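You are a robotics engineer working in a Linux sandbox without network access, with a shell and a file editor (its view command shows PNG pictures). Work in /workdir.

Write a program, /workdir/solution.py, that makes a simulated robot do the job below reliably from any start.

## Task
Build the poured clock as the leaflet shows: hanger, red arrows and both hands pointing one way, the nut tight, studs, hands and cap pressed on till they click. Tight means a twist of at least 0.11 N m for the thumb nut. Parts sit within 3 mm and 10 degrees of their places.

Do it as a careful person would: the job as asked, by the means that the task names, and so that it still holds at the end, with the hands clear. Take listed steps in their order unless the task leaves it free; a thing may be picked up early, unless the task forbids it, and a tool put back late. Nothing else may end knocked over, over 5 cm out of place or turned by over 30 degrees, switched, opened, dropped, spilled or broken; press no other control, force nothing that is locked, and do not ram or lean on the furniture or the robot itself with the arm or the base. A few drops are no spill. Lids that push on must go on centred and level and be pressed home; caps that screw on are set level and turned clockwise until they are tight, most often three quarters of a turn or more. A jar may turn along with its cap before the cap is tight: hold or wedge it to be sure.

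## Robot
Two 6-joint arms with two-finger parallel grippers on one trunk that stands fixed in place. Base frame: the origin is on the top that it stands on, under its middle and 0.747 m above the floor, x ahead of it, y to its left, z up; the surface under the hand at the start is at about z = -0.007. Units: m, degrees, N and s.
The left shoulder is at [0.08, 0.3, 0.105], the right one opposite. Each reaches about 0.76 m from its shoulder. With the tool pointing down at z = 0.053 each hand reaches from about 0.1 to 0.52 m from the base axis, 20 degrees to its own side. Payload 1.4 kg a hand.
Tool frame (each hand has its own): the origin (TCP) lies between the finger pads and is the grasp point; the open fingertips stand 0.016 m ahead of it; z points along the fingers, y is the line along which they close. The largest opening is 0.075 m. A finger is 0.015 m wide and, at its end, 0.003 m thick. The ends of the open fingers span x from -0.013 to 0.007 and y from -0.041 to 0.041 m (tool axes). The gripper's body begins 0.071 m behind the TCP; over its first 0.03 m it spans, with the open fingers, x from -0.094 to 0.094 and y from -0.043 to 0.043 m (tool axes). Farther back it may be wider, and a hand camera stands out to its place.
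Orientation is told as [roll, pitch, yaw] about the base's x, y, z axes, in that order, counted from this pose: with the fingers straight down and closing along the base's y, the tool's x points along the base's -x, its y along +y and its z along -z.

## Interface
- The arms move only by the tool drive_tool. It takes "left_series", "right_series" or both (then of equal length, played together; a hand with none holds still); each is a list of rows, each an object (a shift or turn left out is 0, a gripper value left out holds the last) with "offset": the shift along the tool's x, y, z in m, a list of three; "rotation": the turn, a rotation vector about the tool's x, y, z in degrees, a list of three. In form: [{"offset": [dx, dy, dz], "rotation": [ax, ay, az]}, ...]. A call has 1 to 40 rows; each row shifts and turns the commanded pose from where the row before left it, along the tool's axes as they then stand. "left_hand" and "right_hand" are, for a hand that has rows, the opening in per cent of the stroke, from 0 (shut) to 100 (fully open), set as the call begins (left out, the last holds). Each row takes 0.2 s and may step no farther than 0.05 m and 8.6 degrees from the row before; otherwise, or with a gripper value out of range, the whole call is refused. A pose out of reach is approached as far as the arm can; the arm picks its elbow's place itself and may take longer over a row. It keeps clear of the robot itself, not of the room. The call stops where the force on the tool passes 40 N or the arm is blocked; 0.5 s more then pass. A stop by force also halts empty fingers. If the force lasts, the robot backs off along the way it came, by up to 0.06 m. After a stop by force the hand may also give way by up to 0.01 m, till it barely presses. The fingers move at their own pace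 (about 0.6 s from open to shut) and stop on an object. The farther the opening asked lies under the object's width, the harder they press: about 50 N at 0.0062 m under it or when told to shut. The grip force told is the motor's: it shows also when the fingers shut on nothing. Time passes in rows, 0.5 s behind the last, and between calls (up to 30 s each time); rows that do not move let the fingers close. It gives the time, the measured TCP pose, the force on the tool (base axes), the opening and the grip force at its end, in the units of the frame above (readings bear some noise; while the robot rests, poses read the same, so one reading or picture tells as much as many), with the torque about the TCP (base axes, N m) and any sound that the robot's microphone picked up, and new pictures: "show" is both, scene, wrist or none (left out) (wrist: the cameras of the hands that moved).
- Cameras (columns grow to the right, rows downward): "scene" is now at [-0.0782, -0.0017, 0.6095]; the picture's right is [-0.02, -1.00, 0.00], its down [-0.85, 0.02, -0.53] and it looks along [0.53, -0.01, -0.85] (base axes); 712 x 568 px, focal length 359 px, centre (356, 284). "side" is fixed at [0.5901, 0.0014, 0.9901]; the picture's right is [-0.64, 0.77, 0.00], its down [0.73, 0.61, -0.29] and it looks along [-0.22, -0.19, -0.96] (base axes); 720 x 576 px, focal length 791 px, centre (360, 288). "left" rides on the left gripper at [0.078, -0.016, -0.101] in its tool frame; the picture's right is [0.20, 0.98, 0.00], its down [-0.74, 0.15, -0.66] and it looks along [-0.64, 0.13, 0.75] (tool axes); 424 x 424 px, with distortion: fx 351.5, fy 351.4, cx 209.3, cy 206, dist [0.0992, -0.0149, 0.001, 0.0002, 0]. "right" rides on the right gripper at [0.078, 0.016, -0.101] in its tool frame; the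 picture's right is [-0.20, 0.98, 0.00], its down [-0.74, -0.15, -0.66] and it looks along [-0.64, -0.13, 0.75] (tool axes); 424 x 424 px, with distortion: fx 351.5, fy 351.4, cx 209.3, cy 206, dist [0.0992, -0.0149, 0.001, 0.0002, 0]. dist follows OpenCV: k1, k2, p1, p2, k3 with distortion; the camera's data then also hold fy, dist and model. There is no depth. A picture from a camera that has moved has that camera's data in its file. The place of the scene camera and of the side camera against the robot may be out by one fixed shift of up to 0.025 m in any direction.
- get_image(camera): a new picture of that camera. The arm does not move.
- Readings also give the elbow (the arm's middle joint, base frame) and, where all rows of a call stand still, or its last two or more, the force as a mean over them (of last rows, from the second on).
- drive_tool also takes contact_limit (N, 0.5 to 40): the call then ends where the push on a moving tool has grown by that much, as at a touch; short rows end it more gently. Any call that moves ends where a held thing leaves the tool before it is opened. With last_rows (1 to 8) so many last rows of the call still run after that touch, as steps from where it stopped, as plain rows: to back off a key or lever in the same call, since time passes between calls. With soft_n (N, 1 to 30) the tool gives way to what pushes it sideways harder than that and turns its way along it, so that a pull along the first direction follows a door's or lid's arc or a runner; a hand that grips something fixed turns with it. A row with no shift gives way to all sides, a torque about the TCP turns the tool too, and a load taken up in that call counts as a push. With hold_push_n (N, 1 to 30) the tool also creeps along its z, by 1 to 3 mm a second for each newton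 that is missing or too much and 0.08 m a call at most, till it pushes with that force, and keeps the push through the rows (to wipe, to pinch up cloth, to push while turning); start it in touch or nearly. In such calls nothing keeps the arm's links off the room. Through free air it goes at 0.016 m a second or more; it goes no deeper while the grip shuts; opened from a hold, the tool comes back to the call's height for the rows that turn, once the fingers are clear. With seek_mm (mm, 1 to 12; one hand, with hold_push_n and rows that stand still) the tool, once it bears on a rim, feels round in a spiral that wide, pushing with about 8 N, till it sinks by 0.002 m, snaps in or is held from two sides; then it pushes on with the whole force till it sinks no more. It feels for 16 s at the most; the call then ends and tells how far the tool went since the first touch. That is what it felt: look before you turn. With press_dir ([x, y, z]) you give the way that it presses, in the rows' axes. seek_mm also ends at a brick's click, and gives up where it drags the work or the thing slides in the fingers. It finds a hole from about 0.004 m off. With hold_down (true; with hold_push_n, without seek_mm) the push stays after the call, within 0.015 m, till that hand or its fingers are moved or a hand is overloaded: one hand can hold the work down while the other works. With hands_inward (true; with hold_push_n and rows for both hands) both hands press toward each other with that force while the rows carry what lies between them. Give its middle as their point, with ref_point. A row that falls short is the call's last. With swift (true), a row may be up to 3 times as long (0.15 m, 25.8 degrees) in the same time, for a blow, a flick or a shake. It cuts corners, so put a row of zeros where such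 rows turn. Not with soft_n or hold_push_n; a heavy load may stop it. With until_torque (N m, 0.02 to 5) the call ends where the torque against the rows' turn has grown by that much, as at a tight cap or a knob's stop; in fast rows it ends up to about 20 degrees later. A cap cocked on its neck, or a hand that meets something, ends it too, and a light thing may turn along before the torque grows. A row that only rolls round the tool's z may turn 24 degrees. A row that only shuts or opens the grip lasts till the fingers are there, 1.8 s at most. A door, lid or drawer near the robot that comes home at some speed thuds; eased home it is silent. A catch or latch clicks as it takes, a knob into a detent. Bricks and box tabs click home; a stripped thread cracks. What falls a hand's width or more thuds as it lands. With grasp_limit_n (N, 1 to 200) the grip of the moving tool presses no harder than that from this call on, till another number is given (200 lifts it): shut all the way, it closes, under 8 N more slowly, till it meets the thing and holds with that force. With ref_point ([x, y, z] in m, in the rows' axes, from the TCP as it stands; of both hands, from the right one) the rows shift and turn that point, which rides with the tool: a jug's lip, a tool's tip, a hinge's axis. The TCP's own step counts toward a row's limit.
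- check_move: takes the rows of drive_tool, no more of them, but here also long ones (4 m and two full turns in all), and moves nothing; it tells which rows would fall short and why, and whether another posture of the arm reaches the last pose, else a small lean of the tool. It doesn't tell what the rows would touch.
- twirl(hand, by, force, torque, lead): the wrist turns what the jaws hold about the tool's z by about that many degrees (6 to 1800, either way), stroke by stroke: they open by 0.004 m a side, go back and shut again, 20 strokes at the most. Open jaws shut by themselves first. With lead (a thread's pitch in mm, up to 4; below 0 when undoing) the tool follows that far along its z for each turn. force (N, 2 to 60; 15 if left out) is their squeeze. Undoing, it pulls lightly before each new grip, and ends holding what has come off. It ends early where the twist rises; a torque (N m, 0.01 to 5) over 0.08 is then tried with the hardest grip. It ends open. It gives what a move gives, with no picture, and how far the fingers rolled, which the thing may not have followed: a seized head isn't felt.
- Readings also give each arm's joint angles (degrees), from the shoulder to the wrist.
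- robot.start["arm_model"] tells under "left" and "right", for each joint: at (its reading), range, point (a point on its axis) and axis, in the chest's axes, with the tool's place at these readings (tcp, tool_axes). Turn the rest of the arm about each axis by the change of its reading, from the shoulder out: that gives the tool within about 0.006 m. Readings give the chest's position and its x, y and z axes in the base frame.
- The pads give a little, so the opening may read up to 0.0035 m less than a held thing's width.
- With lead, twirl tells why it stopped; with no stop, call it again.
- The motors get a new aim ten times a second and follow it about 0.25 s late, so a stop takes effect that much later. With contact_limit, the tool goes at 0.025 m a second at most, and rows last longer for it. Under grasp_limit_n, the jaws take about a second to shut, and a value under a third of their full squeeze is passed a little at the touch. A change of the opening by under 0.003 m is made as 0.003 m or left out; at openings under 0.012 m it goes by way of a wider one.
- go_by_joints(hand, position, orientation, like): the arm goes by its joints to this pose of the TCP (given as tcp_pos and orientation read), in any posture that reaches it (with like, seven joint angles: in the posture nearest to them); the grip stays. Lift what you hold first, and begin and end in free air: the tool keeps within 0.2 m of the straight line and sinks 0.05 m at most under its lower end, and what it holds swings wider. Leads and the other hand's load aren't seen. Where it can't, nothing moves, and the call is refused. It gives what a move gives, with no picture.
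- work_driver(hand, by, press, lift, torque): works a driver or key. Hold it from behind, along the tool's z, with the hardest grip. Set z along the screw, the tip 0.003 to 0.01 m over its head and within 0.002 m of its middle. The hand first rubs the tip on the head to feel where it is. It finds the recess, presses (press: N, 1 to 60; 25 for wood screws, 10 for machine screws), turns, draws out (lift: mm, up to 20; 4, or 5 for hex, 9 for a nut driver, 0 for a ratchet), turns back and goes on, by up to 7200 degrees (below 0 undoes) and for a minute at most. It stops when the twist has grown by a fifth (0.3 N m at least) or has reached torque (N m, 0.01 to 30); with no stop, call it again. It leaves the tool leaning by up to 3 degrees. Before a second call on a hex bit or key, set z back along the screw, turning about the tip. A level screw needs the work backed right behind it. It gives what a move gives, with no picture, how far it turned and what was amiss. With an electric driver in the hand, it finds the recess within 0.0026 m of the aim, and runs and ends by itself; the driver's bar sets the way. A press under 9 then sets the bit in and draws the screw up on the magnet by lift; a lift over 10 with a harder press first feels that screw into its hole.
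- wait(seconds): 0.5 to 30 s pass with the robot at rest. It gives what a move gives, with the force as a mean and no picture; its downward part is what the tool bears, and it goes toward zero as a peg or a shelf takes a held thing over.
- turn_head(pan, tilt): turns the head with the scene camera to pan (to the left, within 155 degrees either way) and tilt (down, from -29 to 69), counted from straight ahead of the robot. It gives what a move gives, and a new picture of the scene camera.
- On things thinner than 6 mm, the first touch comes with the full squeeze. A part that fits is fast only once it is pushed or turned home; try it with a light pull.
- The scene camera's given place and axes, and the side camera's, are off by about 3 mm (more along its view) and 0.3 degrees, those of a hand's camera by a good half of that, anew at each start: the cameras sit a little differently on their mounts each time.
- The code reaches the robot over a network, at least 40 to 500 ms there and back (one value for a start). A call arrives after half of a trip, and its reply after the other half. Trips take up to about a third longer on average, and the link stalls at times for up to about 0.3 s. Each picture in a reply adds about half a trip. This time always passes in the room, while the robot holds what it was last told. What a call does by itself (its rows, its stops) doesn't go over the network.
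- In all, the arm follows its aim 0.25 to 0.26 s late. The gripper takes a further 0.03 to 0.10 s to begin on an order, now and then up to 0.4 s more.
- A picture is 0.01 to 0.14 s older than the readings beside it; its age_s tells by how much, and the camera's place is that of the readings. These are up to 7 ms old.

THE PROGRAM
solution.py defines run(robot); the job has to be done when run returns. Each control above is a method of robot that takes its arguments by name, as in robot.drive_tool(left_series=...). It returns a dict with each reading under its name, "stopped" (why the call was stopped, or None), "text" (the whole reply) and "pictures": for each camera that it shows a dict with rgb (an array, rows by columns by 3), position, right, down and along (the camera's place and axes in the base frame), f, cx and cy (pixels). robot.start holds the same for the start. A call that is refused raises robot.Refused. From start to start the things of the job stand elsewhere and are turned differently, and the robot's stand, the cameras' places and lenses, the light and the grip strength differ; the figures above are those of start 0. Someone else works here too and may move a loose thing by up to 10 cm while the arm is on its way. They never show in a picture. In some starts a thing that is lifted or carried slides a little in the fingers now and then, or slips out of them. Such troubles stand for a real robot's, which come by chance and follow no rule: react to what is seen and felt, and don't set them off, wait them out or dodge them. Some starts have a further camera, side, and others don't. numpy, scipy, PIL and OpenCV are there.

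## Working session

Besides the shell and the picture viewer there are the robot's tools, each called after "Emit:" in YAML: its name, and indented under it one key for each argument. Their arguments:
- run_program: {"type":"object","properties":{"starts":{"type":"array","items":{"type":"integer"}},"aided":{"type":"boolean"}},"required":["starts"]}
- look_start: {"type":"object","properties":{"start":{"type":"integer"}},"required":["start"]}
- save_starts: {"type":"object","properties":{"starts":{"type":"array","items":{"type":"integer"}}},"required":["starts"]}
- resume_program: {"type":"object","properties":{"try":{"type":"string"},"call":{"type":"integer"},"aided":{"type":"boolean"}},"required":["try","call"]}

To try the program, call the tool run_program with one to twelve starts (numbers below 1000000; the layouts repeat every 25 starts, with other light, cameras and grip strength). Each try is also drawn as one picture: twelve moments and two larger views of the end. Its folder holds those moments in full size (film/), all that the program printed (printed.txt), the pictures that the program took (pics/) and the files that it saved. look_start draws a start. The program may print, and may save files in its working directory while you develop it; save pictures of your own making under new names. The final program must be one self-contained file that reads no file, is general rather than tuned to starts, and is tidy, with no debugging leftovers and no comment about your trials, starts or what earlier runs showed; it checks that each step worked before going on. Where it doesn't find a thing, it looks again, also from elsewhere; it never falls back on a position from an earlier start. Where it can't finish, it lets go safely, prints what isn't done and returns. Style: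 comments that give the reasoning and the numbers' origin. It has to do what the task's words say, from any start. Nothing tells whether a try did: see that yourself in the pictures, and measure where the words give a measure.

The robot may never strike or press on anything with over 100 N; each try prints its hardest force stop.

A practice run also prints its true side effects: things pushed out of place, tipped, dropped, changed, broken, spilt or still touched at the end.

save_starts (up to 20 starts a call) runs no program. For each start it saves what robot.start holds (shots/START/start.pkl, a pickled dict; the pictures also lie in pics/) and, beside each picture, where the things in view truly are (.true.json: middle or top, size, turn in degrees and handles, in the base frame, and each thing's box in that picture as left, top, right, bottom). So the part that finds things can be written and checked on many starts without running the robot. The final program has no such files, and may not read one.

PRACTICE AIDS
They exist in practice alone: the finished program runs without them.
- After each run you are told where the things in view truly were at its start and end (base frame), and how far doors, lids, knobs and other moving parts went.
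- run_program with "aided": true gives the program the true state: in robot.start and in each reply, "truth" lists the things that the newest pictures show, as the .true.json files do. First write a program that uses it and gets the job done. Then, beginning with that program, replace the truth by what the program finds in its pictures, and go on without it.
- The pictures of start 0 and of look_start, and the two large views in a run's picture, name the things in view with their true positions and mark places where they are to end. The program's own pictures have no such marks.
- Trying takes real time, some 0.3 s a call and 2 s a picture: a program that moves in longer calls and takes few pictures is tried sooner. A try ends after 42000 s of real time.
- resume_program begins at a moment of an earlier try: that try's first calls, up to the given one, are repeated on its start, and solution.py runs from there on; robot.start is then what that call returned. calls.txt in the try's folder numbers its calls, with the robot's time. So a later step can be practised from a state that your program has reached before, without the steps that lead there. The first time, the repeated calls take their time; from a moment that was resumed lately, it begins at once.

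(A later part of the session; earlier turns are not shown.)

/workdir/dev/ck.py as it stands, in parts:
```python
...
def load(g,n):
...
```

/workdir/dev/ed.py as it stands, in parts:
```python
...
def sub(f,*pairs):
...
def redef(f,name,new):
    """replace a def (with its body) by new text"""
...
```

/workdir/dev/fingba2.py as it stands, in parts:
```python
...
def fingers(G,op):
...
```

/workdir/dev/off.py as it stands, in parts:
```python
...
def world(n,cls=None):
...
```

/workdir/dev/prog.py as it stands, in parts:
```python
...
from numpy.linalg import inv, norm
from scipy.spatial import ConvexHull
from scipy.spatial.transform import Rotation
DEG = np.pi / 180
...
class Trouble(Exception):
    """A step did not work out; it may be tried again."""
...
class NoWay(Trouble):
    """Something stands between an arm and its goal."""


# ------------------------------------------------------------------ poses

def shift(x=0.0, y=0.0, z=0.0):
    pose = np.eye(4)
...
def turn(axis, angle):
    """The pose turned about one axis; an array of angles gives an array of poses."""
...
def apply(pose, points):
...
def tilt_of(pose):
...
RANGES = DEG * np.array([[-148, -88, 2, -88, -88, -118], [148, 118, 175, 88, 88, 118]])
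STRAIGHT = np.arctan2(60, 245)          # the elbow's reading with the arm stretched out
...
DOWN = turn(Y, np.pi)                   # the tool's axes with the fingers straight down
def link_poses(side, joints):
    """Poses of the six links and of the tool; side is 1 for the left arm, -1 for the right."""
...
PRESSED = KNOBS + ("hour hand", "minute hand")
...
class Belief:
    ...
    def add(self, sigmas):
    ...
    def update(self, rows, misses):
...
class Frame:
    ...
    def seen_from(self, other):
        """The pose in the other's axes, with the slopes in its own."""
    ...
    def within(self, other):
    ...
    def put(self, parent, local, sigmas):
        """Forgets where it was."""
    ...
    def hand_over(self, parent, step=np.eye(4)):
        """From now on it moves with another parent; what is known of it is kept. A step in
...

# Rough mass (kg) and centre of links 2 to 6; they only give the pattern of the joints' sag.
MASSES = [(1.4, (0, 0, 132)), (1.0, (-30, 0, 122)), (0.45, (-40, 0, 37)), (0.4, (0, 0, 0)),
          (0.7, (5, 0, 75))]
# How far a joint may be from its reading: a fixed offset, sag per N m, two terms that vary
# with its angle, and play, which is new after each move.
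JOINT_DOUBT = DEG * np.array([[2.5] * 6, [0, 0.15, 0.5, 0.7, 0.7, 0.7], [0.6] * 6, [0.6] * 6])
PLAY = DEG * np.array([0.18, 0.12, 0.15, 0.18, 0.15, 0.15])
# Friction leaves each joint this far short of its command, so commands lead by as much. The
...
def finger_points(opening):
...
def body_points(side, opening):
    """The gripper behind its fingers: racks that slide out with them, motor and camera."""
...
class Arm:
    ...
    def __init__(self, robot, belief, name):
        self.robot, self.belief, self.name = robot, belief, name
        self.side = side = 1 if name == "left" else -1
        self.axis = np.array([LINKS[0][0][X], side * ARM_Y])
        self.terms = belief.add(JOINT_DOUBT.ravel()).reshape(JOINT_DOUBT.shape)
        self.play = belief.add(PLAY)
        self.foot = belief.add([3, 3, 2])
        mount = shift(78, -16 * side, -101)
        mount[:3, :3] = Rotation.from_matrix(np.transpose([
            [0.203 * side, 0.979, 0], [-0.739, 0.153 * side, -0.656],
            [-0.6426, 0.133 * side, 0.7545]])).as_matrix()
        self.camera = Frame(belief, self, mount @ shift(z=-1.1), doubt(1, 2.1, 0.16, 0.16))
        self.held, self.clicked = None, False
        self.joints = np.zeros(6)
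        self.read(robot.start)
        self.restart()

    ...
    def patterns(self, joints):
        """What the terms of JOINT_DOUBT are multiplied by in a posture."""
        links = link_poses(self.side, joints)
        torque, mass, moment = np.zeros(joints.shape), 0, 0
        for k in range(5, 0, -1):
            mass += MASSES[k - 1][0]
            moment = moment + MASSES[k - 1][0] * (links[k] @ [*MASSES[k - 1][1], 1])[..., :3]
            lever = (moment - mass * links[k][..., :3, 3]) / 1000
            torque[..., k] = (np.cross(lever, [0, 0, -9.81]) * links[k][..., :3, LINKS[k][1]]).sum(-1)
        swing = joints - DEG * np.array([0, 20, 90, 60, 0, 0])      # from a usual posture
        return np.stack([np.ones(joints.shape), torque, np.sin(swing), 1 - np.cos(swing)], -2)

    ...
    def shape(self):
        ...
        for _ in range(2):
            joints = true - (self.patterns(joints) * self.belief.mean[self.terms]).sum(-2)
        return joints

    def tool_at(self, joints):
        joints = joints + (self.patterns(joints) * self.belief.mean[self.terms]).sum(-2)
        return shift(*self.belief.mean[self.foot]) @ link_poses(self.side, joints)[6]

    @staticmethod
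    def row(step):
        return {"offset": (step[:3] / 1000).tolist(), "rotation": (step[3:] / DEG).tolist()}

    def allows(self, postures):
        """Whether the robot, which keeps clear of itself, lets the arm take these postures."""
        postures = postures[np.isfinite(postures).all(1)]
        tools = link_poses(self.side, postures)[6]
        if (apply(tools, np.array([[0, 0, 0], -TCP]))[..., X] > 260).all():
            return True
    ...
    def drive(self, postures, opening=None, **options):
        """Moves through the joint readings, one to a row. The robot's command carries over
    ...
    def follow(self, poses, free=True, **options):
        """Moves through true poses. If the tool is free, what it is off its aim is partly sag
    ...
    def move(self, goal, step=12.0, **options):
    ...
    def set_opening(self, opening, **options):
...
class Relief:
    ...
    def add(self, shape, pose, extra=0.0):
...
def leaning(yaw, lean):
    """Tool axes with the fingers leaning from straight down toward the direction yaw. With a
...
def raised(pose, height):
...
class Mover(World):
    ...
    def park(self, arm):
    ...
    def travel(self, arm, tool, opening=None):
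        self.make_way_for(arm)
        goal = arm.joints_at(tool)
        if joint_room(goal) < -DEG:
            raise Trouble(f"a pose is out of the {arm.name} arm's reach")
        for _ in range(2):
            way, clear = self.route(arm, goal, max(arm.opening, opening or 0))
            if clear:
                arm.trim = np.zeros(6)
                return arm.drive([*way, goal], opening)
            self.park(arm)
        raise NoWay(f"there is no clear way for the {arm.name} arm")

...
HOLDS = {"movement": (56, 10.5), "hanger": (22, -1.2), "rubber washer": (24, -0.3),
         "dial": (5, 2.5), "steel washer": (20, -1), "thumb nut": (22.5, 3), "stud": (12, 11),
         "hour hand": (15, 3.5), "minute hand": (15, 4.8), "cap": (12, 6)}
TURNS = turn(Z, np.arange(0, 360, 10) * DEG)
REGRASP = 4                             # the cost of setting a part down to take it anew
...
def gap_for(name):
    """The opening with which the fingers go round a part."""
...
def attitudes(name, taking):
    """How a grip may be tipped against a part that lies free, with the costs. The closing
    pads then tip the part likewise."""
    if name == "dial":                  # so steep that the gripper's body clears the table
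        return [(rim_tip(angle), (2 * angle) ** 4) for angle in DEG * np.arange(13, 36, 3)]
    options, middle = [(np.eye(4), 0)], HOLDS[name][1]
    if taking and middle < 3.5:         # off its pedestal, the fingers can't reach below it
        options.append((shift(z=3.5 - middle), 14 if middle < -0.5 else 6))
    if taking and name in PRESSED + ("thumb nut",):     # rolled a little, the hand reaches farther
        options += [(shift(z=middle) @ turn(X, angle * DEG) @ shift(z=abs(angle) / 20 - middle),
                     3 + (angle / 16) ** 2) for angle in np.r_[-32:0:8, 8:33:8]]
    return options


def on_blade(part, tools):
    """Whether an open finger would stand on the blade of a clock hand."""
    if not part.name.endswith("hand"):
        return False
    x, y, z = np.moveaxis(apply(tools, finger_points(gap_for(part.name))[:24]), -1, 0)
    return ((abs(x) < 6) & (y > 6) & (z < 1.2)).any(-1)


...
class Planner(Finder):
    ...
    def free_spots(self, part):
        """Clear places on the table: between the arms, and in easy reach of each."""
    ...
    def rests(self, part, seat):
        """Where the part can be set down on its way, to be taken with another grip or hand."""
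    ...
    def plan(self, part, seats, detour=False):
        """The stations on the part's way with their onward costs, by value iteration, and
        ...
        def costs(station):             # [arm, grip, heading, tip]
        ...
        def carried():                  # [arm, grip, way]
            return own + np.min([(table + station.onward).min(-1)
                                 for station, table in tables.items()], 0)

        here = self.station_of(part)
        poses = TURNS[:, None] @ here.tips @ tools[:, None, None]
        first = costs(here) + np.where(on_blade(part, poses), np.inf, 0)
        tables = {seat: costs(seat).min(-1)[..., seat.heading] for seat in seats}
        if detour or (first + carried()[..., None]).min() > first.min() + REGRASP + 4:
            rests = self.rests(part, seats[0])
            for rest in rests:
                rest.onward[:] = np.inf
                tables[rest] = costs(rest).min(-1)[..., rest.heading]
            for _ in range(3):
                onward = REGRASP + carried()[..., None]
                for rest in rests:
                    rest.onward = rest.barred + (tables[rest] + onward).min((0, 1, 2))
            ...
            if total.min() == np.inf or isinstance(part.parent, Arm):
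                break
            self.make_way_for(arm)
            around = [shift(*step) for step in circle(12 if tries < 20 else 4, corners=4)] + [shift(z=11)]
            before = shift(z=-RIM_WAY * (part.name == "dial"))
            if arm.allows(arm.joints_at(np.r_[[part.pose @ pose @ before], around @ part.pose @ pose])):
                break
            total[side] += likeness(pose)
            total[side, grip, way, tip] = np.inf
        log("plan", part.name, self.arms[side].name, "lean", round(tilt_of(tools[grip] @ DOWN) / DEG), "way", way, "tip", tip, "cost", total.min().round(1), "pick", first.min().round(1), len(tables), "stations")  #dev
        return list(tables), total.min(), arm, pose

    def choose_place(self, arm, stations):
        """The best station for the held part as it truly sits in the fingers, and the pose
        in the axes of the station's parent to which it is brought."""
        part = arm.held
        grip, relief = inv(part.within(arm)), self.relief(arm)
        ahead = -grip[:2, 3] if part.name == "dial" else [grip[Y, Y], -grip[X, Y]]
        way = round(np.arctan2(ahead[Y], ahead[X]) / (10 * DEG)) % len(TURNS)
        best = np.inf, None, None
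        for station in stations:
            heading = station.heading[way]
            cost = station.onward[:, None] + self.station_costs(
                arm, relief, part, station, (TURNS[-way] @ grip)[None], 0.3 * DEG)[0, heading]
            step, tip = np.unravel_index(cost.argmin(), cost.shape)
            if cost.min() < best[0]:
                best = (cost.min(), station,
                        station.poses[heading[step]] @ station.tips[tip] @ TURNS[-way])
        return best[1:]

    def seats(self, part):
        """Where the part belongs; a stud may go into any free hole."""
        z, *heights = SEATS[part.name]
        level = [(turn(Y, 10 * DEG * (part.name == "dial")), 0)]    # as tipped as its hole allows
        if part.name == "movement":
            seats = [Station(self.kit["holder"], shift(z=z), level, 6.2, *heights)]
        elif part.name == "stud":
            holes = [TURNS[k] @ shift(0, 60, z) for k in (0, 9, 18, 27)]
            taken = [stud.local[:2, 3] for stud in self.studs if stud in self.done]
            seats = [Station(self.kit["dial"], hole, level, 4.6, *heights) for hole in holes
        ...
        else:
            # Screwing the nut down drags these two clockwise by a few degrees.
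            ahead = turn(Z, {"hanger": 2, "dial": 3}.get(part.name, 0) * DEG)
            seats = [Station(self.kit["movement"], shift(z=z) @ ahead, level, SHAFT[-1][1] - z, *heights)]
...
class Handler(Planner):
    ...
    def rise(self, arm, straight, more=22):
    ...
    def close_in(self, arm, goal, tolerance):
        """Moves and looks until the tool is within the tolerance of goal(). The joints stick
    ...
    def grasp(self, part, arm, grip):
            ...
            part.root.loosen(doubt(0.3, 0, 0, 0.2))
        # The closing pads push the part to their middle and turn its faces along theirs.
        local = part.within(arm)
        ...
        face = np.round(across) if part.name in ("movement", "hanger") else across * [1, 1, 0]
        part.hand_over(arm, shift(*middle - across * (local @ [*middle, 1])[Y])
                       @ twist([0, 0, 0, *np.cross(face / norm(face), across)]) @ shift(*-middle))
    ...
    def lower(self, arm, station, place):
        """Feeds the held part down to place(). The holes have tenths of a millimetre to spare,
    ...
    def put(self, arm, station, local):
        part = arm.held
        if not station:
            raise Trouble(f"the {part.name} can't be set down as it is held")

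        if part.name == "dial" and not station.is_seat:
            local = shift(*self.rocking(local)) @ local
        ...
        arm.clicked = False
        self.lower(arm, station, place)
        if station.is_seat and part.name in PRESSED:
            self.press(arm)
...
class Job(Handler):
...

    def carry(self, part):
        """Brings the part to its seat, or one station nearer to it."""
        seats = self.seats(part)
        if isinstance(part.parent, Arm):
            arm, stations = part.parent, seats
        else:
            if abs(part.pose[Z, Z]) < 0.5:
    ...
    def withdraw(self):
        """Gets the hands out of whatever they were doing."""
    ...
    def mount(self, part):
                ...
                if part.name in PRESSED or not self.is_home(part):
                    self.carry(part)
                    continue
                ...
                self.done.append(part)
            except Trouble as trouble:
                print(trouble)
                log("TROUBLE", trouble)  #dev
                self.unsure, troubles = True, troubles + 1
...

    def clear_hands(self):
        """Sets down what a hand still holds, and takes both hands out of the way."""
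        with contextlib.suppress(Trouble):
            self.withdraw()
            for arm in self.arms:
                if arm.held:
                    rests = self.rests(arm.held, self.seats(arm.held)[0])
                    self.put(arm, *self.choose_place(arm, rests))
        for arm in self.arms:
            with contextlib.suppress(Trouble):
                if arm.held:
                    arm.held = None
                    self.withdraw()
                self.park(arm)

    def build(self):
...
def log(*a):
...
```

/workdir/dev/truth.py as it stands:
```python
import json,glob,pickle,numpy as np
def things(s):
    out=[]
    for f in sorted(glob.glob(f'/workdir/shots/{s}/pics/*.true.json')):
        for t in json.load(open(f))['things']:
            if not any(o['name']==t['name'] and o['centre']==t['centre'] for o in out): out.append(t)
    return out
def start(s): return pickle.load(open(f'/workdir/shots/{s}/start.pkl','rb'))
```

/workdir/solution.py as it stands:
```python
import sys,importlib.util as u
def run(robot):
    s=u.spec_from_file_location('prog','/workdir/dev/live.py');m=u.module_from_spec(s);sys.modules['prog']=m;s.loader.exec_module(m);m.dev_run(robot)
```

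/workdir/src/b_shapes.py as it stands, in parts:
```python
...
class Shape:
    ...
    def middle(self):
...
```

```bash
cd /workdir/runs; for r in 04[3-8]_*; do awk '/^plan /{n=$2} /op [0-9]/{for(i=1;i<=NF;i++) if($i=="op") op=$(i+1)} /in hand/{print n, op}' $r/log.txt; done | sort | uniq -c | awk '{a[$2]=a[$2]" "$3"x"$1} END{for(k in a) print k, a[k]}'; cd ../dev; grep -n "knob_shape(\[" ../src/b_shapes.py;  grep -n "def hand_shape" -A14 ../src/b_shapes.py | cut -d- -f2-; cat t_plan.py; cat ed.py
```

```text
cap  11.0x2 11.1x2 11.2x2 11.4x1
movement  54.9x1 55.0x4 55.1x7 55.2x3
hour  12.8x1 12.9x2 13.1x1 13.3x1 13.4x1 13.6x1 13.7x1 14.1x1
stud  10.2x1 10.3x6 10.4x14 10.5x1 10.6x11 10.7x6 10.8x3 10.9x2 12.3x1
hanger  20.5x1 20.6x2 20.7x4 20.8x4 20.9x3 21.0x1
thumb  20.0x1 20.1x2 20.3x1 20.5x1 21.0x1 21.2x1 21.3x1 21.6x1 21.7x2
steel  17.4x2 17.5x3 18.1x1 18.4x1 18.5x1 18.6x1 18.7x2
rubber  21.8x1 22.3x1 22.4x2 22.7x1 22.9x1 23.0x2 23.1x2 23.2x3
minute  12.6x1 12.8x1 12.9x2 13.0x1 13.3x1 13.4x1 13.7x1
238:    "stud": knob_shape([(12, 4.6), (12, 12.2), (11.1, 13.3), (9, 13.7)], GOLD)
240:    "cap": knob_shape([(12, 0), (12, 9), (6, 12.2)], RED),
180:def hand_shape(hole, half_width, widest, length, kind):
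    blade = [(3, 6), (half_width, widest), (0, length), (-half_width, widest), (-3, 6)]
    shape = Shape(1.5).prism(circle(15), 0, 6.5).mark(circle(hole, corners=24), 6.5)
    shape.prism(np.array(blade), 0, 1.3, False)
    along = np.linspace(12, 0.87 * length, 5)
    shape.colour(kind, grid([0], along), 1.3, 0.6).colour(kind, circle(10, corners=6), 6.5, 0.4)
    return shape.colour(kind, grid((-13, 13), along), 0, -0.7)


def knob_shape(profile, kind):
    """A stud or the cap: 12 mm wide and round."""
    top = profile[-1][1]
    shape = Shape(1).lathe(profile).colour(kind, circle(5, corners=6), top)
    shape.colour(kind, circle(10, corners=6), profile[0][1])
    return shape.colour(kind, circle(30, corners=8), top - 5, -0.7)
from off import *
import sys
def sim(n,j=None):
    j=j or world(n);out='';t0=time.time()
    if j.kit['dial'].parent: j.note_puck()
    for name in SEATS:
        for p in (sorted(j.studs,key=lambda s:-tilt_of(s.pose)) if name=='stud' else [j.kit[name]]):
            seats=j.seats(p);txt=''
            if p.rests_on(j.table):

              for hop in range(5):
                st,c,a,g=j.plan(p,seats)
                if not np.isfinite(c): txt+=f"X{min(norm(p.pose[:2,3]-[60,y]) for y in(300,-300))/10:.0f}";break
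                if hop==0: txt+=f'{c:.0f}'
                T=p.pose@g;tools,_=grips(name);cand=(TURNS[:,None]@tools).reshape(-1,4,4)
                tips=j.station_of(p).tips;cand2=(TURNS[:,None,None]@tips@tools[:,None]).reshape(len(cand),-1,4,4);g0=cand[abs(cand2-g).sum((2,3)).min(1).argmin()]
                p.put(a,inv(g0),doubt());a.held=p;s,L=j.choose_place(a,st);a.held=None
                if s is None: txt+='?';break
                txt+=a.name[0]
                if s.is_seat: seats=[s];break
                p.put(s.parent,s.local@turn(Z,yaw_of(L)) if name=='dial' else L,doubt())
            else: txt='-'
            p.put(seats[0].parent,seats[0].local@shift(z=-5.9*(name=='thumb nut')),doubt());j.done.append(p);out+=f'{txt:7s}'
    print(f'{n:4d}',out,f'{time.time()-t0:.0f}s',flush=True)
if __name__=='__main__':
    for n in eval(sys.argv[1]): sim(n)
import re
def sub(f,*pairs):
    f='/workdir/src/'+f.replace('.py','')+'.py' if '/' not in f else f;s=open(f).read()
    for a,b in zip(pairs[::2],pairs[1::2]):
        assert s.count(a)==1,(f,a,s.count(a));s=s.replace(a,b)
    open(f,'w').write(s)
def redef(f,name,new):
    """replace a def (with its body) by new text"""
    f='/workdir/src/'+f.replace('.py','')+'.py' if '/' not in f else f;L=open(f).read().split('\n');I=[i for i,l in enumerate(L) if re.match(r' *(def|class) '+name+r'\b',l)];assert len(I)==1,(name,I)
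    i=I[0];d=len(L[i])-len(L[i].lstrip());j=i+1
    while j<len(L) and (not L[j].strip() or len(L[j])-len(L[j].lstrip())>d): j+=1
    while new and not L[j-1].strip(): j-=1
    open(f,'w').write('\n'.join(L[:i]+(new.strip('\n').split('\n') if new else [])+L[j:]))
```

```bash
cd /workdir/dev; ./E <<'X'
from ed import *
sub('e_arm','''# Rough mass (kg) and centre of links 2 to 6; they only give the pattern of the joints' sag.''','''# Rough mass (kg) and centre of links 2 to 6, for the torque of their weight.''',
'''# How far a joint may be from its reading: a fixed offset, sag per N m, two terms that vary
# with its angle, and play, which is new after each move.
JOINT_DOUBT = DEG * np.array([[2.5] * 6, [0, 0.15, 0.5, 0.7, 0.7, 0.7], [0.6] * 6, [0.6] * 6])
PLAY = DEG * np.array([0.18, 0.12, 0.15, 0.18, 0.15, 0.15])''','''# Under that torque a joint droops by its backlash, which a small torque (N m) takes up, and by
# some give per N m. These were fitted to the hand cameras' pictures of things that stand still.
BACKLASH, TAKE_UP = 0.2 * DEG, np.repeat([0.5, 0.15], 3)
GIVE = DEG * np.repeat([0.045, 0.2], 3)
# How far else a joint may be from its reading: a fixed offset, a share of its droop, two terms
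# that vary with its angle, and play, which is new after each move.
JOINT_DOUBT = np.array([DEG * np.repeat([0.8, 2.7], 3), [0.25] * 6, *[[0.2 * DEG] * 6] * 2])
PLAY = DEG * np.array([0.16, 0.08, 0.1, 0.16, 0.15, 0.15])''',
'''        self.play = belief.add(PLAY)
''','''        belief.mean[self.terms[1]] = 1
        self.play = belief.add(PLAY)
''',
'''        return np.stack([np.ones(joints.shape), torque, np.sin(swing), 1 - np.cos(swing)], -2)''',
'''        droop = BACKLASH * np.tanh(torque / TAKE_UP) + GIVE * torque
        return np.stack([np.ones(joints.shape), droop, np.sin(swing), 1 - np.cos(swing)], -2)''')
sub('g_motion','return arm.drive([*way, goal], opening)','return arm.drive([*way, goal, goal], opening)')
sub('i_planning','"hour hand": (15, 3.5)','"hour hand": (15, 4.8)','((abs(x) < 6) & (y > 6) & (z < 1.2))','((abs(x) < 8) & (y > 6) & (z < 1.8))',
'{"hanger": 2, "dial": 3}','{"hanger": 0.5, "dial": 2}',
'''    """How a grip may be tipped against a part that lies free, with the costs. The closing
    pads then tip the part likewise."""''','''    """How a grip may be tipped against a part that lies free, with the costs."""''',
'''    if taking and name in PRESSED + ("thumb nut",):     # rolled a little, the hand reaches farther
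        options += [(shift(z=middle) @ turn(X, angle * DEG) @ shift(z=abs(angle) / 20 - middle),
                     3 + (angle / 16) ** 2) for angle in np.r_[-32:0:8, 8:33:8]]''',
'''    if taking and name in PRESSED + ("thumb nut",):
        # Rolled, the hand reaches farther; but the pads square a part up by only a few degrees.
        options += [(shift(z=middle) @ turn(X, angle * DEG) @ shift(z=abs(angle) / 20 - middle),
                     3 + (angle / 16) ** 2 + REGRASP * (abs(angle) > 8))
                    for angle in np.r_[-32:0:8, 8:33:8]]''',
'''        best = np.inf, None, None
        for station in stations:
            heading''','''        askew = part.name != "dial" and abs(grip[Z, Y]) > 0.2
        best = np.inf, None, None
        for station in stations:
            if askew and station.is_seat:
                continue
            heading''')
sub('j_handling','''        # The closing pads push the part to their middle and turn its faces along theirs.''','''        # The closing pads push the part to their middle and turn its faces along theirs,
        # unless it jams askew, which keeps them farther apart.''',
'''        part.hand_over(arm, shift(*middle - across''','''        if arm.opening > HOLDS[part.name][0] - 0.4:
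            face = across
        part.hand_over(arm, shift(*middle - across''',
'''    @staticmethod
    def ease_in(''','''    def set_down(self, arm, local):
        """Lowers the held part until the table holds the arm back; a picture of the bare top
        does not tell its height."""
        part = arm.held

        def tool(height):
            return raised(self.table.pose @ local, height) @ inv(part.within(arm))

        self.close_in(arm, lambda: tool(8), 3)
        for height in range(1, -16, -3):
            arm.follow([tool(height)], False)
            if arm.pose[Z, 3] > tool(height)[Z, 3] + 4:
                pose, slopes = part.seen_from(self.table)
                log("   touch", round(pose[Z, 3] - local[Z, 3], 1))  #dev
                self.belief.update(pose[Z:3, :3] @ slopes[:3], (local - pose)[Z:3, 3])
                return arm.follow([raised(arm.pose, -1.5)], False)
        raise Trouble(f"the {part.name} does not meet the table")

    @staticmethod
    def ease_in(''',
'''        self.lower(arm, station, place)
''','''        if station.parent is self.table and part.name != "dial":
            self.set_down(arm, local)
        else:
            self.lower(arm, station, place)
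''')
X
python build.py; cat off.py | head -40; ./E <<'X'
from ck import *
import json
for s in (5,9,17,19,20,15):
    seen={}
    for f in glob.glob(f'/workdir/shots/{s}/pics/*.true.json')+glob.glob(f'/workdir/shots/{s+25}/pics/*.true.json'):
        j=json.load(open(f)); j=j if isinstance(j,list) else j.get('things',j)
        for o in j: seen[f.split('/')[3],o['name']]=o
    for st in(s,s+25):
        print(st,' '.join(f"{k[1].split()[-1][:4]}{(np.array(o['centre'])*1e3).round().astype(int).tolist()}r{min(norm(np.array(o['centre'][:2])*1e3-[60,y]) for y in(300,-300)):.0f}{'y%d'%o['yaw'] if 'stud' not in k[1] else ''}".replace(' ','') for k,o in seen.items() if k[0]==str(st) and any(w in k[1] for w in('stud','cap','board','movem','holder','dial'))))
X
```

```text
"""offline world from the true places"""
from prog import *
from truth import things,start
class Fake:
    def __init__(s,n): s.start=start(n);s.Refused=Exception
    def check_move(s,**k): return {"text":"every"}
def world(n,cls=None):
    j=(cls or globals().get('Job',Planner))(Fake(n));T=things(n);z=[t for t in T if 'holder' in t['name']][0]['foot_top_z'][0]*1e3
    j.make_way_for=lambda a:0;j.table.local=shift(z=z);studs=list(j.studs)
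    for t in T:
        for k,th in list(j.kit.items())+[('stud',None)]:
            if t['name'].endswith(k) and k not in ON_BOARD and k!='puck':
                th=th or studs.pop(0);yaw=t['yaw']*DEG;c=(th.shape.corners.min(0)+th.shape.corners.max(0))/2
                if k=='board':
                    h=[u for u in T if 'hanger' in u['name']]
                    if h: yaw=h[0]['yaw']*DEG
                th.put(j.table,shift(t['centre'][0]*1e3,t['centre'][1]*1e3,(t['foot_top_z'][0]*1e3-z if k not in KNOBS else 7.6*(t['foot_top_z'][0]*1e3-z>3)))@turn(Z,yaw)@shift(-c[0],-c[1])@resting_poses(th)[round(t.get('tilt',0)/90) if k in KNOBS else 0],doubt())
    B=j.kit['board']
    for t in T:
        for k in ON_BOARD:
            if t['name'].endswith(k) and not B.parent:
                th=j.kit[k];c=(th.shape.corners.min(0)+th.shape.corners.max(0))/2;yaw=t['yaw']*DEG+(np.pi/2 if k in ROUND else 0)
                B.put(j.table,shift(t['centre'][0]*1e3,t['centre'][1]*1e3,18)@turn(Z,yaw)@shift(-c[0],-c[1])@inv(th.local),doubt())
    return j
5 hold[343,50,8]r378y71 move[141,56,20]r257y-71 dial[355,321,29]r296y-172 stud[132,-107,-1]r206 cap[61,-57,-2]r243y136 boar[328,-208,4]r283y-80
30 hold[343,50,9]r378y71 move[141,56,21]r257y-71 dial[355,321,30]r296y-172 stud[132,-107,0]r206 cap[61,-57,-1]r243y136 boar[328,-208,5]r283y-80
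9 hold[396,152,11]r367y-81 move[357,-9,23]r416y31 dial[178,102,32]r230y-10 stud[739,-33,1]r730 cap[602,-40,0]r601y-101 boar[653,129,7]r617y5
34 hold[396,152,14]r367y-81 move[357,-9,26]r416y31 dial[178,102,35]r230y-10 stud[739,-33,4]r730 cap[602,-40,3]r601y-101
17 hold[499,112,15]r478y-77 move[527,-50,27]r530y76 dial[240,70,36]r292y-37 stud[641,65,5]r627
42 hold[426,-203,9]r379y-122 move[332,-337,21]r275y31 dial[213,-50,30]r293y-82 stud[717,-476,-1]r680 cap[399,-452,-1]r372y-93
19 hold[317,87,14]r334y91 move[119,63,26]r244y37 dial[280,299,35]r220y-110 stud[480,-233,4]r425 cap[119,356,3]r81y112 boar[322,-193,10]r283y-80
44 hold[317,87,12]r334y91 move[119,63,24]r244y37 dial[280,299,33]r220y-110 stud[480,-233,2]r425 cap[119,356,1]r81y112 boar[322,-193,8]r283y-80
20 hold[496,-216,15]r444y-40 move[148,-194,27]r138y162 dial[300,-35,36]r358y-72 stud[647,-299,6]r587 cap[293,-258,5]r237y109
45 hold[445,48,7]r460y-85 move[215,310,20]r155y117 dial[435,314,29]r375y-117 stud[493,-118,-2]r470 cap[272,162,-3]r253y64 boar[377,-197,4]r333y-89
15 hold[455,-176,15]r414y-131 move[313,-241,27]r260y-136 dial[260,18,36]r346y-64 stud[738,-355,5]r680 cap[187,-229,5]r145y-34 boar[622,-347,11]r564y-38
40 hold[455,-176,16]r414y-131 move[313,-241,28]r260y-136 dial[260,18,37]r346y-64 stud[667,-493,6]r637 cap[187,-229,6]r145y-34 boar[622,-347,12]r564y-38
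```

```bash
cd /workdir/dev; ./E <<'X'
from prog import *
from truth import things
import os
for s in sorted(int(x) for x in os.listdir('/workdir/shots')):
    T=things(s);R=lambda o:min(norm(np.array(o['centre'][:2])*1e3-[60,y]) for y in(300,-300))
    K=[o for o in T if o['name'].endswith(('stud','cap'))];M=[o for o in T if o['name'].endswith(('movement','dial'))]
    hard=[f"{o['name'].split()[-1][:4]}{(np.array(o['centre'])*1e3).round().astype(int).tolist()}r{R(o):.0f}t{o.get('tilt',0)}".replace(' ','') for o in T if o['name'].endswith(('stud','cap','movement','dial','washer','nut','hand','hanger')) and (R(o)>690 or R(o)<150 or o.get('tilt',0)>20)]
    if hard or len(K)<5: print(s,len(K),*hard)
X
```

```text
1 5 nut[150,-210,16]r127t0 stud[345,-110,0]r343t92 cap[135,195,0]r129t0
3 4
5 5 stud[333,-221,6]r284t92
6 5 stud[153,-184,-3]r149t0
9 5 stud[767,88,1]r738t0 stud[780,20,1]r773t0 stud[739,-33,1]r730t0
10 3
12 5 stud[351,-196,8]r309t92
14 5 stud[125,-248,0]r83t0
15 4 stud[752,-440,5]r706t0 cap[187,-229,5]r145t0
17 3 wash[732,78,17]r708t0 nut[782,76,20]r756t0 stud[829,169,13]r780t0 hand[751,234,19]r694t0 hand[801,219,19]r745t0
18 5 move[164,283,19]r105t0
19 5 cap[119,356,3]r81t0
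20 5 move[148,-194,27]r138t0 stud[731,-499,6]r700t0
22 5 stud[360,-484,2]r352t180
23 3 stud[168,-283,2]r109t0
24 4 nut[152,-205,17]r132t0
25 5 stud[165,-204,-3]r142t0
26 5 nut[150,-210,13]r127t0 stud[345,-110,-3]r343t92 cap[135,195,-3]r129t0
28 4
30 5 stud[333,-221,7]r284t92
31 5 stud[153,-184,3]r149t0
34 5 stud[767,88,4]r738t0 stud[780,20,4]r773t0 stud[739,-33,4]r730t0
35 3
37 5 stud[351,-196,12]r309t92
40 5 stud[752,-440,6]r706t0 cap[187,-229,6]r145t0
43 5 move[164,283,26]r105t0
44 5 cap[119,356,1]r81t0
47 5 stud[360,-484,6]r352t180
48 3 stud[168,-283,-2]r109t0
49 4 nut[152,-205,15]r132t0
59 5 stud[767,88,2]r738t0 stud[780,20,2]r773t0 stud[739,-33,2]r730t0
67 5 wash[732,78,18]r708t0 nut[782,76,21]r756t0 stud[829,169,14]r780t0 stud[898,125,6]r856t0 hand[751,234,20]r694t0 hand[801,219,20]r745t0
109 5 stud[767,88,3]r738t0 stud[780,20,3]r773t0 stud[739,-33,3]r730t0
1007 4 move[93,160,22]r144t0 stud[197,-283,0]r138t0
1009 5 stud[767,88,2]r738t0 stud[780,20,2]r773t0 stud[739,-33,2]r730t0
1017 5 wash[732,78,19]r708t0 nut[782,76,22]r756t0 stud[829,169,15]r780t0 stud[898,125,7]r856t0 hand[751,234,21]r694t0 hand[801,219,21]r745t0
```

```bash
cd /workdir/dev; grep -n "def board_shape" -B6 -A18 ../src/b_shapes.py | cut -d- -f2-; sed -n 238,240p ../src/b_shapes.py; ./E <<'X'
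from off import *
for n in (5,12):
    j=world(n)
    for s in j.studs:
        if tilt_of(s.pose)>1: L=s.within(j.kit['board']);print(apply(L,s.shape.middle[None]),L[:3,2])
j=world(5);d=j.robot.start['pictures']
k='side' if 'side' in d else 'scene';p=d[k];v=np.array([.333,-.221,.006])-p['position'];u=np.array([v@p['right'],v@p['down']])/(v@p['along'])*p['f']+[p['cx'],p['cy']];u=u.astype(int)
cv2.imwrite('/workdir/v/a.png',cv2.resize(p['rgb'][u[1]-50:u[1]+50,u[0]-70:u[0]+70,::-1],None,fx=5,fy=5,interpolation=cv2.INTER_CUBIC))
# reach against roll
from scipy.optimize import minimize
for roll in (0,16,32,45,60,75,90):
    best=0,None
    for s in range(6):
        def T(q): return link_poses(1,np.r_[0,q])[6]
        def tip(q): return apply(T(q),np.array([[1.5,0,14.]]))[0]
        cons=[dict(type='ineq',fun=lambda q:apply(T(q),body_points(1,23))[:,2]+5-4),dict(type='ineq',fun=lambda q:apply(T(q),finger_points(20))[:,2]+5-.5),dict(type='ineq',fun=lambda q:12-5-tip(q)[2]+max(0,roll-50)/10),dict(type='ineq',fun=lambda q:np.sin(roll*DEG)+.01-abs(T(q)[2,1]))]
        lo=RANGES[0,1:].copy();lo[1]=STRAIGHT+3*DEG
        r=minimize(lambda q:-norm(tip(q)[:2]-[60,300])/100,DEG*np.array([70,25,40,0,(s-2.5)*40]),constraints=cons,bounds=list(zip(lo,RANGES[1,1:])))
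        if r.success and -r.fun>best[0]: best=-r.fun,r.x
    print(roll,round(best[0]*100),best[1]/DEG,'lean',round(tilt_of(T(best[1])@DOWN)/DEG))
X
```

```text
            shape.solid(np.r_[at_height(bar, 12), at_height(bar, 18.2)])
    plate = np.r_[grid((-73, 73), (-63, -25, 12, 50, 88)), grid((-30, 30), (-63, 88)), [[0, 62]]]
    around = np.r_[grid((-99, 99), (-55, 12, 80)), grid((-65, 0, 65), (-89, 114))]
    return shape.colour(GREY, plate, 12).colour(GREY, around, 12, -0.7)


121:def board_shape():
    shape = Shape(4).prism(box(-90, 90, -110, 110), 0, 7.6).prism(box(-80, 80, -42, -18), 8, 18)
    for y in (20, 50):
        shape.prism(box(-19.9, 79.7, y - 3.8, y + 3.8), 8, 17.7)
    for x in (-60, -20, 20, 60):
        shape.mark(circle(6.6, x, -30, 16), 18)
    for name in ("hanger", "rubber washer", "steel washer", "thumb nut"):
        for diameter, top in ((12, 17.7), (6, 24.5)):           # a pedestal and its peg
            outline = circle(diameter, *ON_BOARD[name][:2], 8)
            shape.solid(np.r_[at_height(outline, 8), at_height(outline, top)])
    wood = np.r_[grid((-80, 80), (-100, -60, 0, 60, 100)), grid((-30, 25), (-55, 0, 100))]
    around = np.r_[grid((-104, 104), (-90, 0, 90)), grid((-70, 0, 70), (-124, 124))]
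    return shape.colour(WOOD, wood, 8).colour(WOOD, around, 8, -0.7)


def dial_shape():
    shape = Shape(3).prism(circle(150, corners=96), 0, 5).mark(circle(8.6), 5)
    for hour in range(12):
        outline = box(-1.2, 1.2, 56.9, 69.2) if hour % 3 else circle(6.5, 0, 60, 24)
    "stud": knob_shape([(12, 4.6), (12, 12.2), (11.1, 13.3), (9, 13.7)], GOLD)
    .lathe([(3.5, 0), (6, 1.8), (6, 4.6)]),
    "cap": knob_shape([(12, 0), (12, 9), (6, 12.2)], RED),
[[13.67  2.67 13.6 ]] [1.   0.02 0.  ]
[[-31.8  23.7  13.6]] [ 0.03 -1.    0.  ]
0 696 [77.72 16.76 34.34 -0.18 -0.88] lean 51
16 712 [ 79.11  16.76  29.78  -4.86 -24.02] lean 54
32 740 [ 82.15  16.76  20.57  -8.52 -42.96] lean 61
45 746 [ 82.88  16.76  18.46  -9.12 -46.29] lean 62
60 765 [85.73 16.76 17.06 12.34 98.39] lean 61
75 778 [88.74 16.76  5.72 13.27 90.56] lean 69
90 780 [89.01 16.76  4.52 13.35 90.56] lean 70
```

View /workdir/v/a.png

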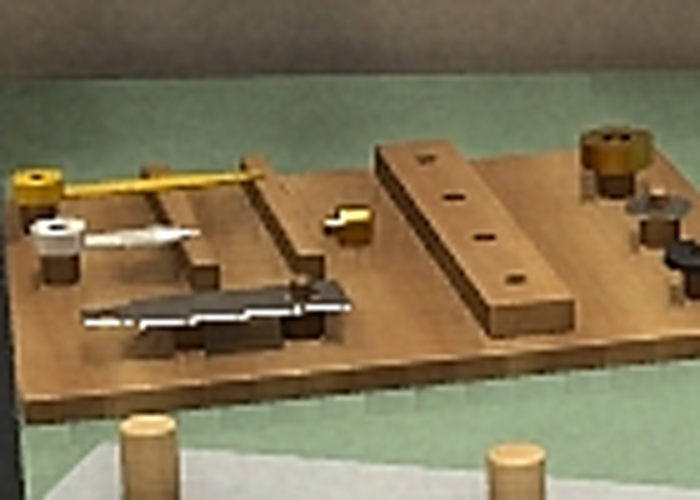

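```bash
cd /workdir/dev; sed -i "s/th=th or studs.pop(0);yaw=t\['yaw'\]\*DEG;/th=th or studs.pop(0);yaw=(t['yaw']-90*(k in KNOBS))*DEG;/" off.py; ./E <<'X'
from ed import *
sub('i_planning','''            total[side, grip, way, tip] = np.inf
''','''            total[side, grip, way, tip] = np.inf
        if total.min() == np.inf and len(tables) == len(seats):
            return self.plan(part, seats, detour=True)
''','np.r_[-32:0:8, 8:33:8]','(-48, -40, -32, -20, -8, 8, 20, 32, 40, 48)',
'''if detour or (first + carried()[..., None]).min() > first.min() + REGRASP + 4:''','''if detour or (first + carried()[..., None]).min() > first.min() + REGRASP + 4:''')
sub('a_base','''    """Something stands between an arm and its goal."""
''','''    """Something stands between an arm and its goal."""


# A degenerate fit or pose counts as a step gone wrong, too.
FAULTS = (Trouble, ValueError, IndexError, ArithmeticError, QhullError, cv2.error)
''','from scipy.spatial import ConvexHull','from scipy.spatial import ConvexHull, QhullError')
sub('j_handling','''        if not station:
            raise Trouble(f"the {part.name} can't be set down as it is held")

''','''        if not station:
            self.lay_aside(arm)
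            raise Trouble(f"the {part.name} suits no place as it was held")
''','''    @staticmethod
    def ease_in(''','''    def lay_aside(self, arm):
        """Lays the held part on a clear spot, just as it hangs from fingers that point down."""
        part, spot = arm.held, self.free_spots(arm.held)[2 + (arm.side < 0)]
        tool = self.table.pose @ shift(*spot, max(arm.load[:, Z].max(), 16.5)) @ DOWN
        self.travel(arm, raised(tool, 30))
        self.set_down(arm, inv(self.table.pose) @ tool @ part.within(arm))
        arm.held = None
        part.hand_over(self.table)
        arm.set_opening(gap_for(part.name))
        self.rise(arm, 30)

    @staticmethod
    def ease_in(''')
sub('k_job','''    def carry(self, part):
        """Brings the part to its seat, or one station nearer to it."""
        seats = self.seats(part)
        if isinstance(part.parent, Arm):
            arm, stations = part.parent, seats
''','''    def carry(self, part, regrasp):
        """Brings the part to its seat, or one station nearer to it. With regrasp, a part that
        is in a hand already is set down first."""
        seats = self.seats(part)
        if isinstance(part.parent, Arm):
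            arm = part.parent
            stations = self.plan(part, seats, detour=True)[0][len(seats):] if regrasp else seats
''','self.carry(part)','self.carry(part, regrasp=troubles % 3 == 2)','''            except Trouble as trouble:
                print(trouble)
''','''            except FAULTS as trouble:
                print(trouble)
                if not isinstance(trouble, Trouble): log(traceback.format_exc())  #dev
''','''        except Trouble as trouble:
            print(f"Stop''','''        except FAULTS as trouble:
            log(traceback.format_exc())  #dev
            print(f"Stop''')
redef('k_job','clear_hands','''
    def clear_hands(self):
        """Sets down what a hand still holds, and takes both hands out of the way."""
        for arm in self.arms:
            with contextlib.suppress(*FAULTS):
                self.withdraw()
                if part := arm.held:
                    self.put(arm, *self.choose_place(arm, self.rests(part, self.seats(part)[0])))
            with contextlib.suppress(*FAULTS):
                if arm.held:
                    self.withdraw()
                    self.lay_aside(arm)
            with contextlib.suppress(*FAULTS):
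                self.park(arm)
''')
sub('j_handling','''        """Lays the held part on a clear spot, just as it hangs from fingers that point down."""
        part, spot = arm.held, self.free_spots(arm.held)[2 + (arm.side < 0)]
        tool = self.table.pose @ shift(*spot, max(arm.load[:, Z].max(), 16.5)) @ DOWN
''','''        """Lays the held part on a clear spot, just as it hangs from the fingers. These point
        down, or for the dial nearly ahead."""
        part, spot = arm.held, self.free_spots(arm.held)[2 + (arm.side < 0)]
        tool = DOWN
        if part.name == "dial":
            tool = leaning(0, 65 * DEG) @ turn(Z, np.pi / 2 * np.sign(-part.within(arm)[Y, Z]))
        lowest = apply(tool, np.r_[arm.load, finger_points(arm.opening) + [0, 0, 2]])[:, Z].min()
        middle = apply(tool, arm.load).mean(0)
        tool = self.table.pose @ shift(*spot - middle[:2], -lowest) @ tool
''')
X
python build.py; python -c "from scipy.spatial import QhullError; import numpy as np; print(np.linalg.LinAlgError.__mro__)"; ./E <<'X'
from prog import *
t=leaning(0,65*DEG)@turn(Z,-np.pi/2);print(t[:3,1])
X
./E t_plan.py "[5,9,15,20]"
```

```text
(<class 'numpy.linalg.LinAlgError'>, <class 'ValueError'>, <class 'Exception'>, <class 'BaseException'>, <class 'object'>)
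[-0.42  0.   -0.91]
   5 0l     1r     0r     12rrrr 1r     0r     5r     0l     0r     0l     0r     0r     1l      7s
   9 0l     8ll    1l     4r     2l     7l     X74    X77    1l     18r    3l     5l     3r      6s
  15 0r     2r     0r     4r     1r     1r     16r    2r     10r    -      3r     5r     1r      4s
  20 4r     2r     0r     4l     1r     1r     2r     0r     16r    3r     8rr    15rr   1r      5s
```

```bash
cd /workdir/dev; ./E <<'X'
from ed import *
sub('j_handling','np.sign(-part.within(arm)[Y, Z])','np.sign(part.within(arm)[Y, Z])')
X
python build.py; python build.py run; rm -rf ../runs/04[1-7]_*/ov ../runs/04[1-7]_*/pics ../runs/04[1-7]_*/ck; df -h /workdir | tail -1
```

```text
/dev/vda        252G  4.7G   77G   6% /
```

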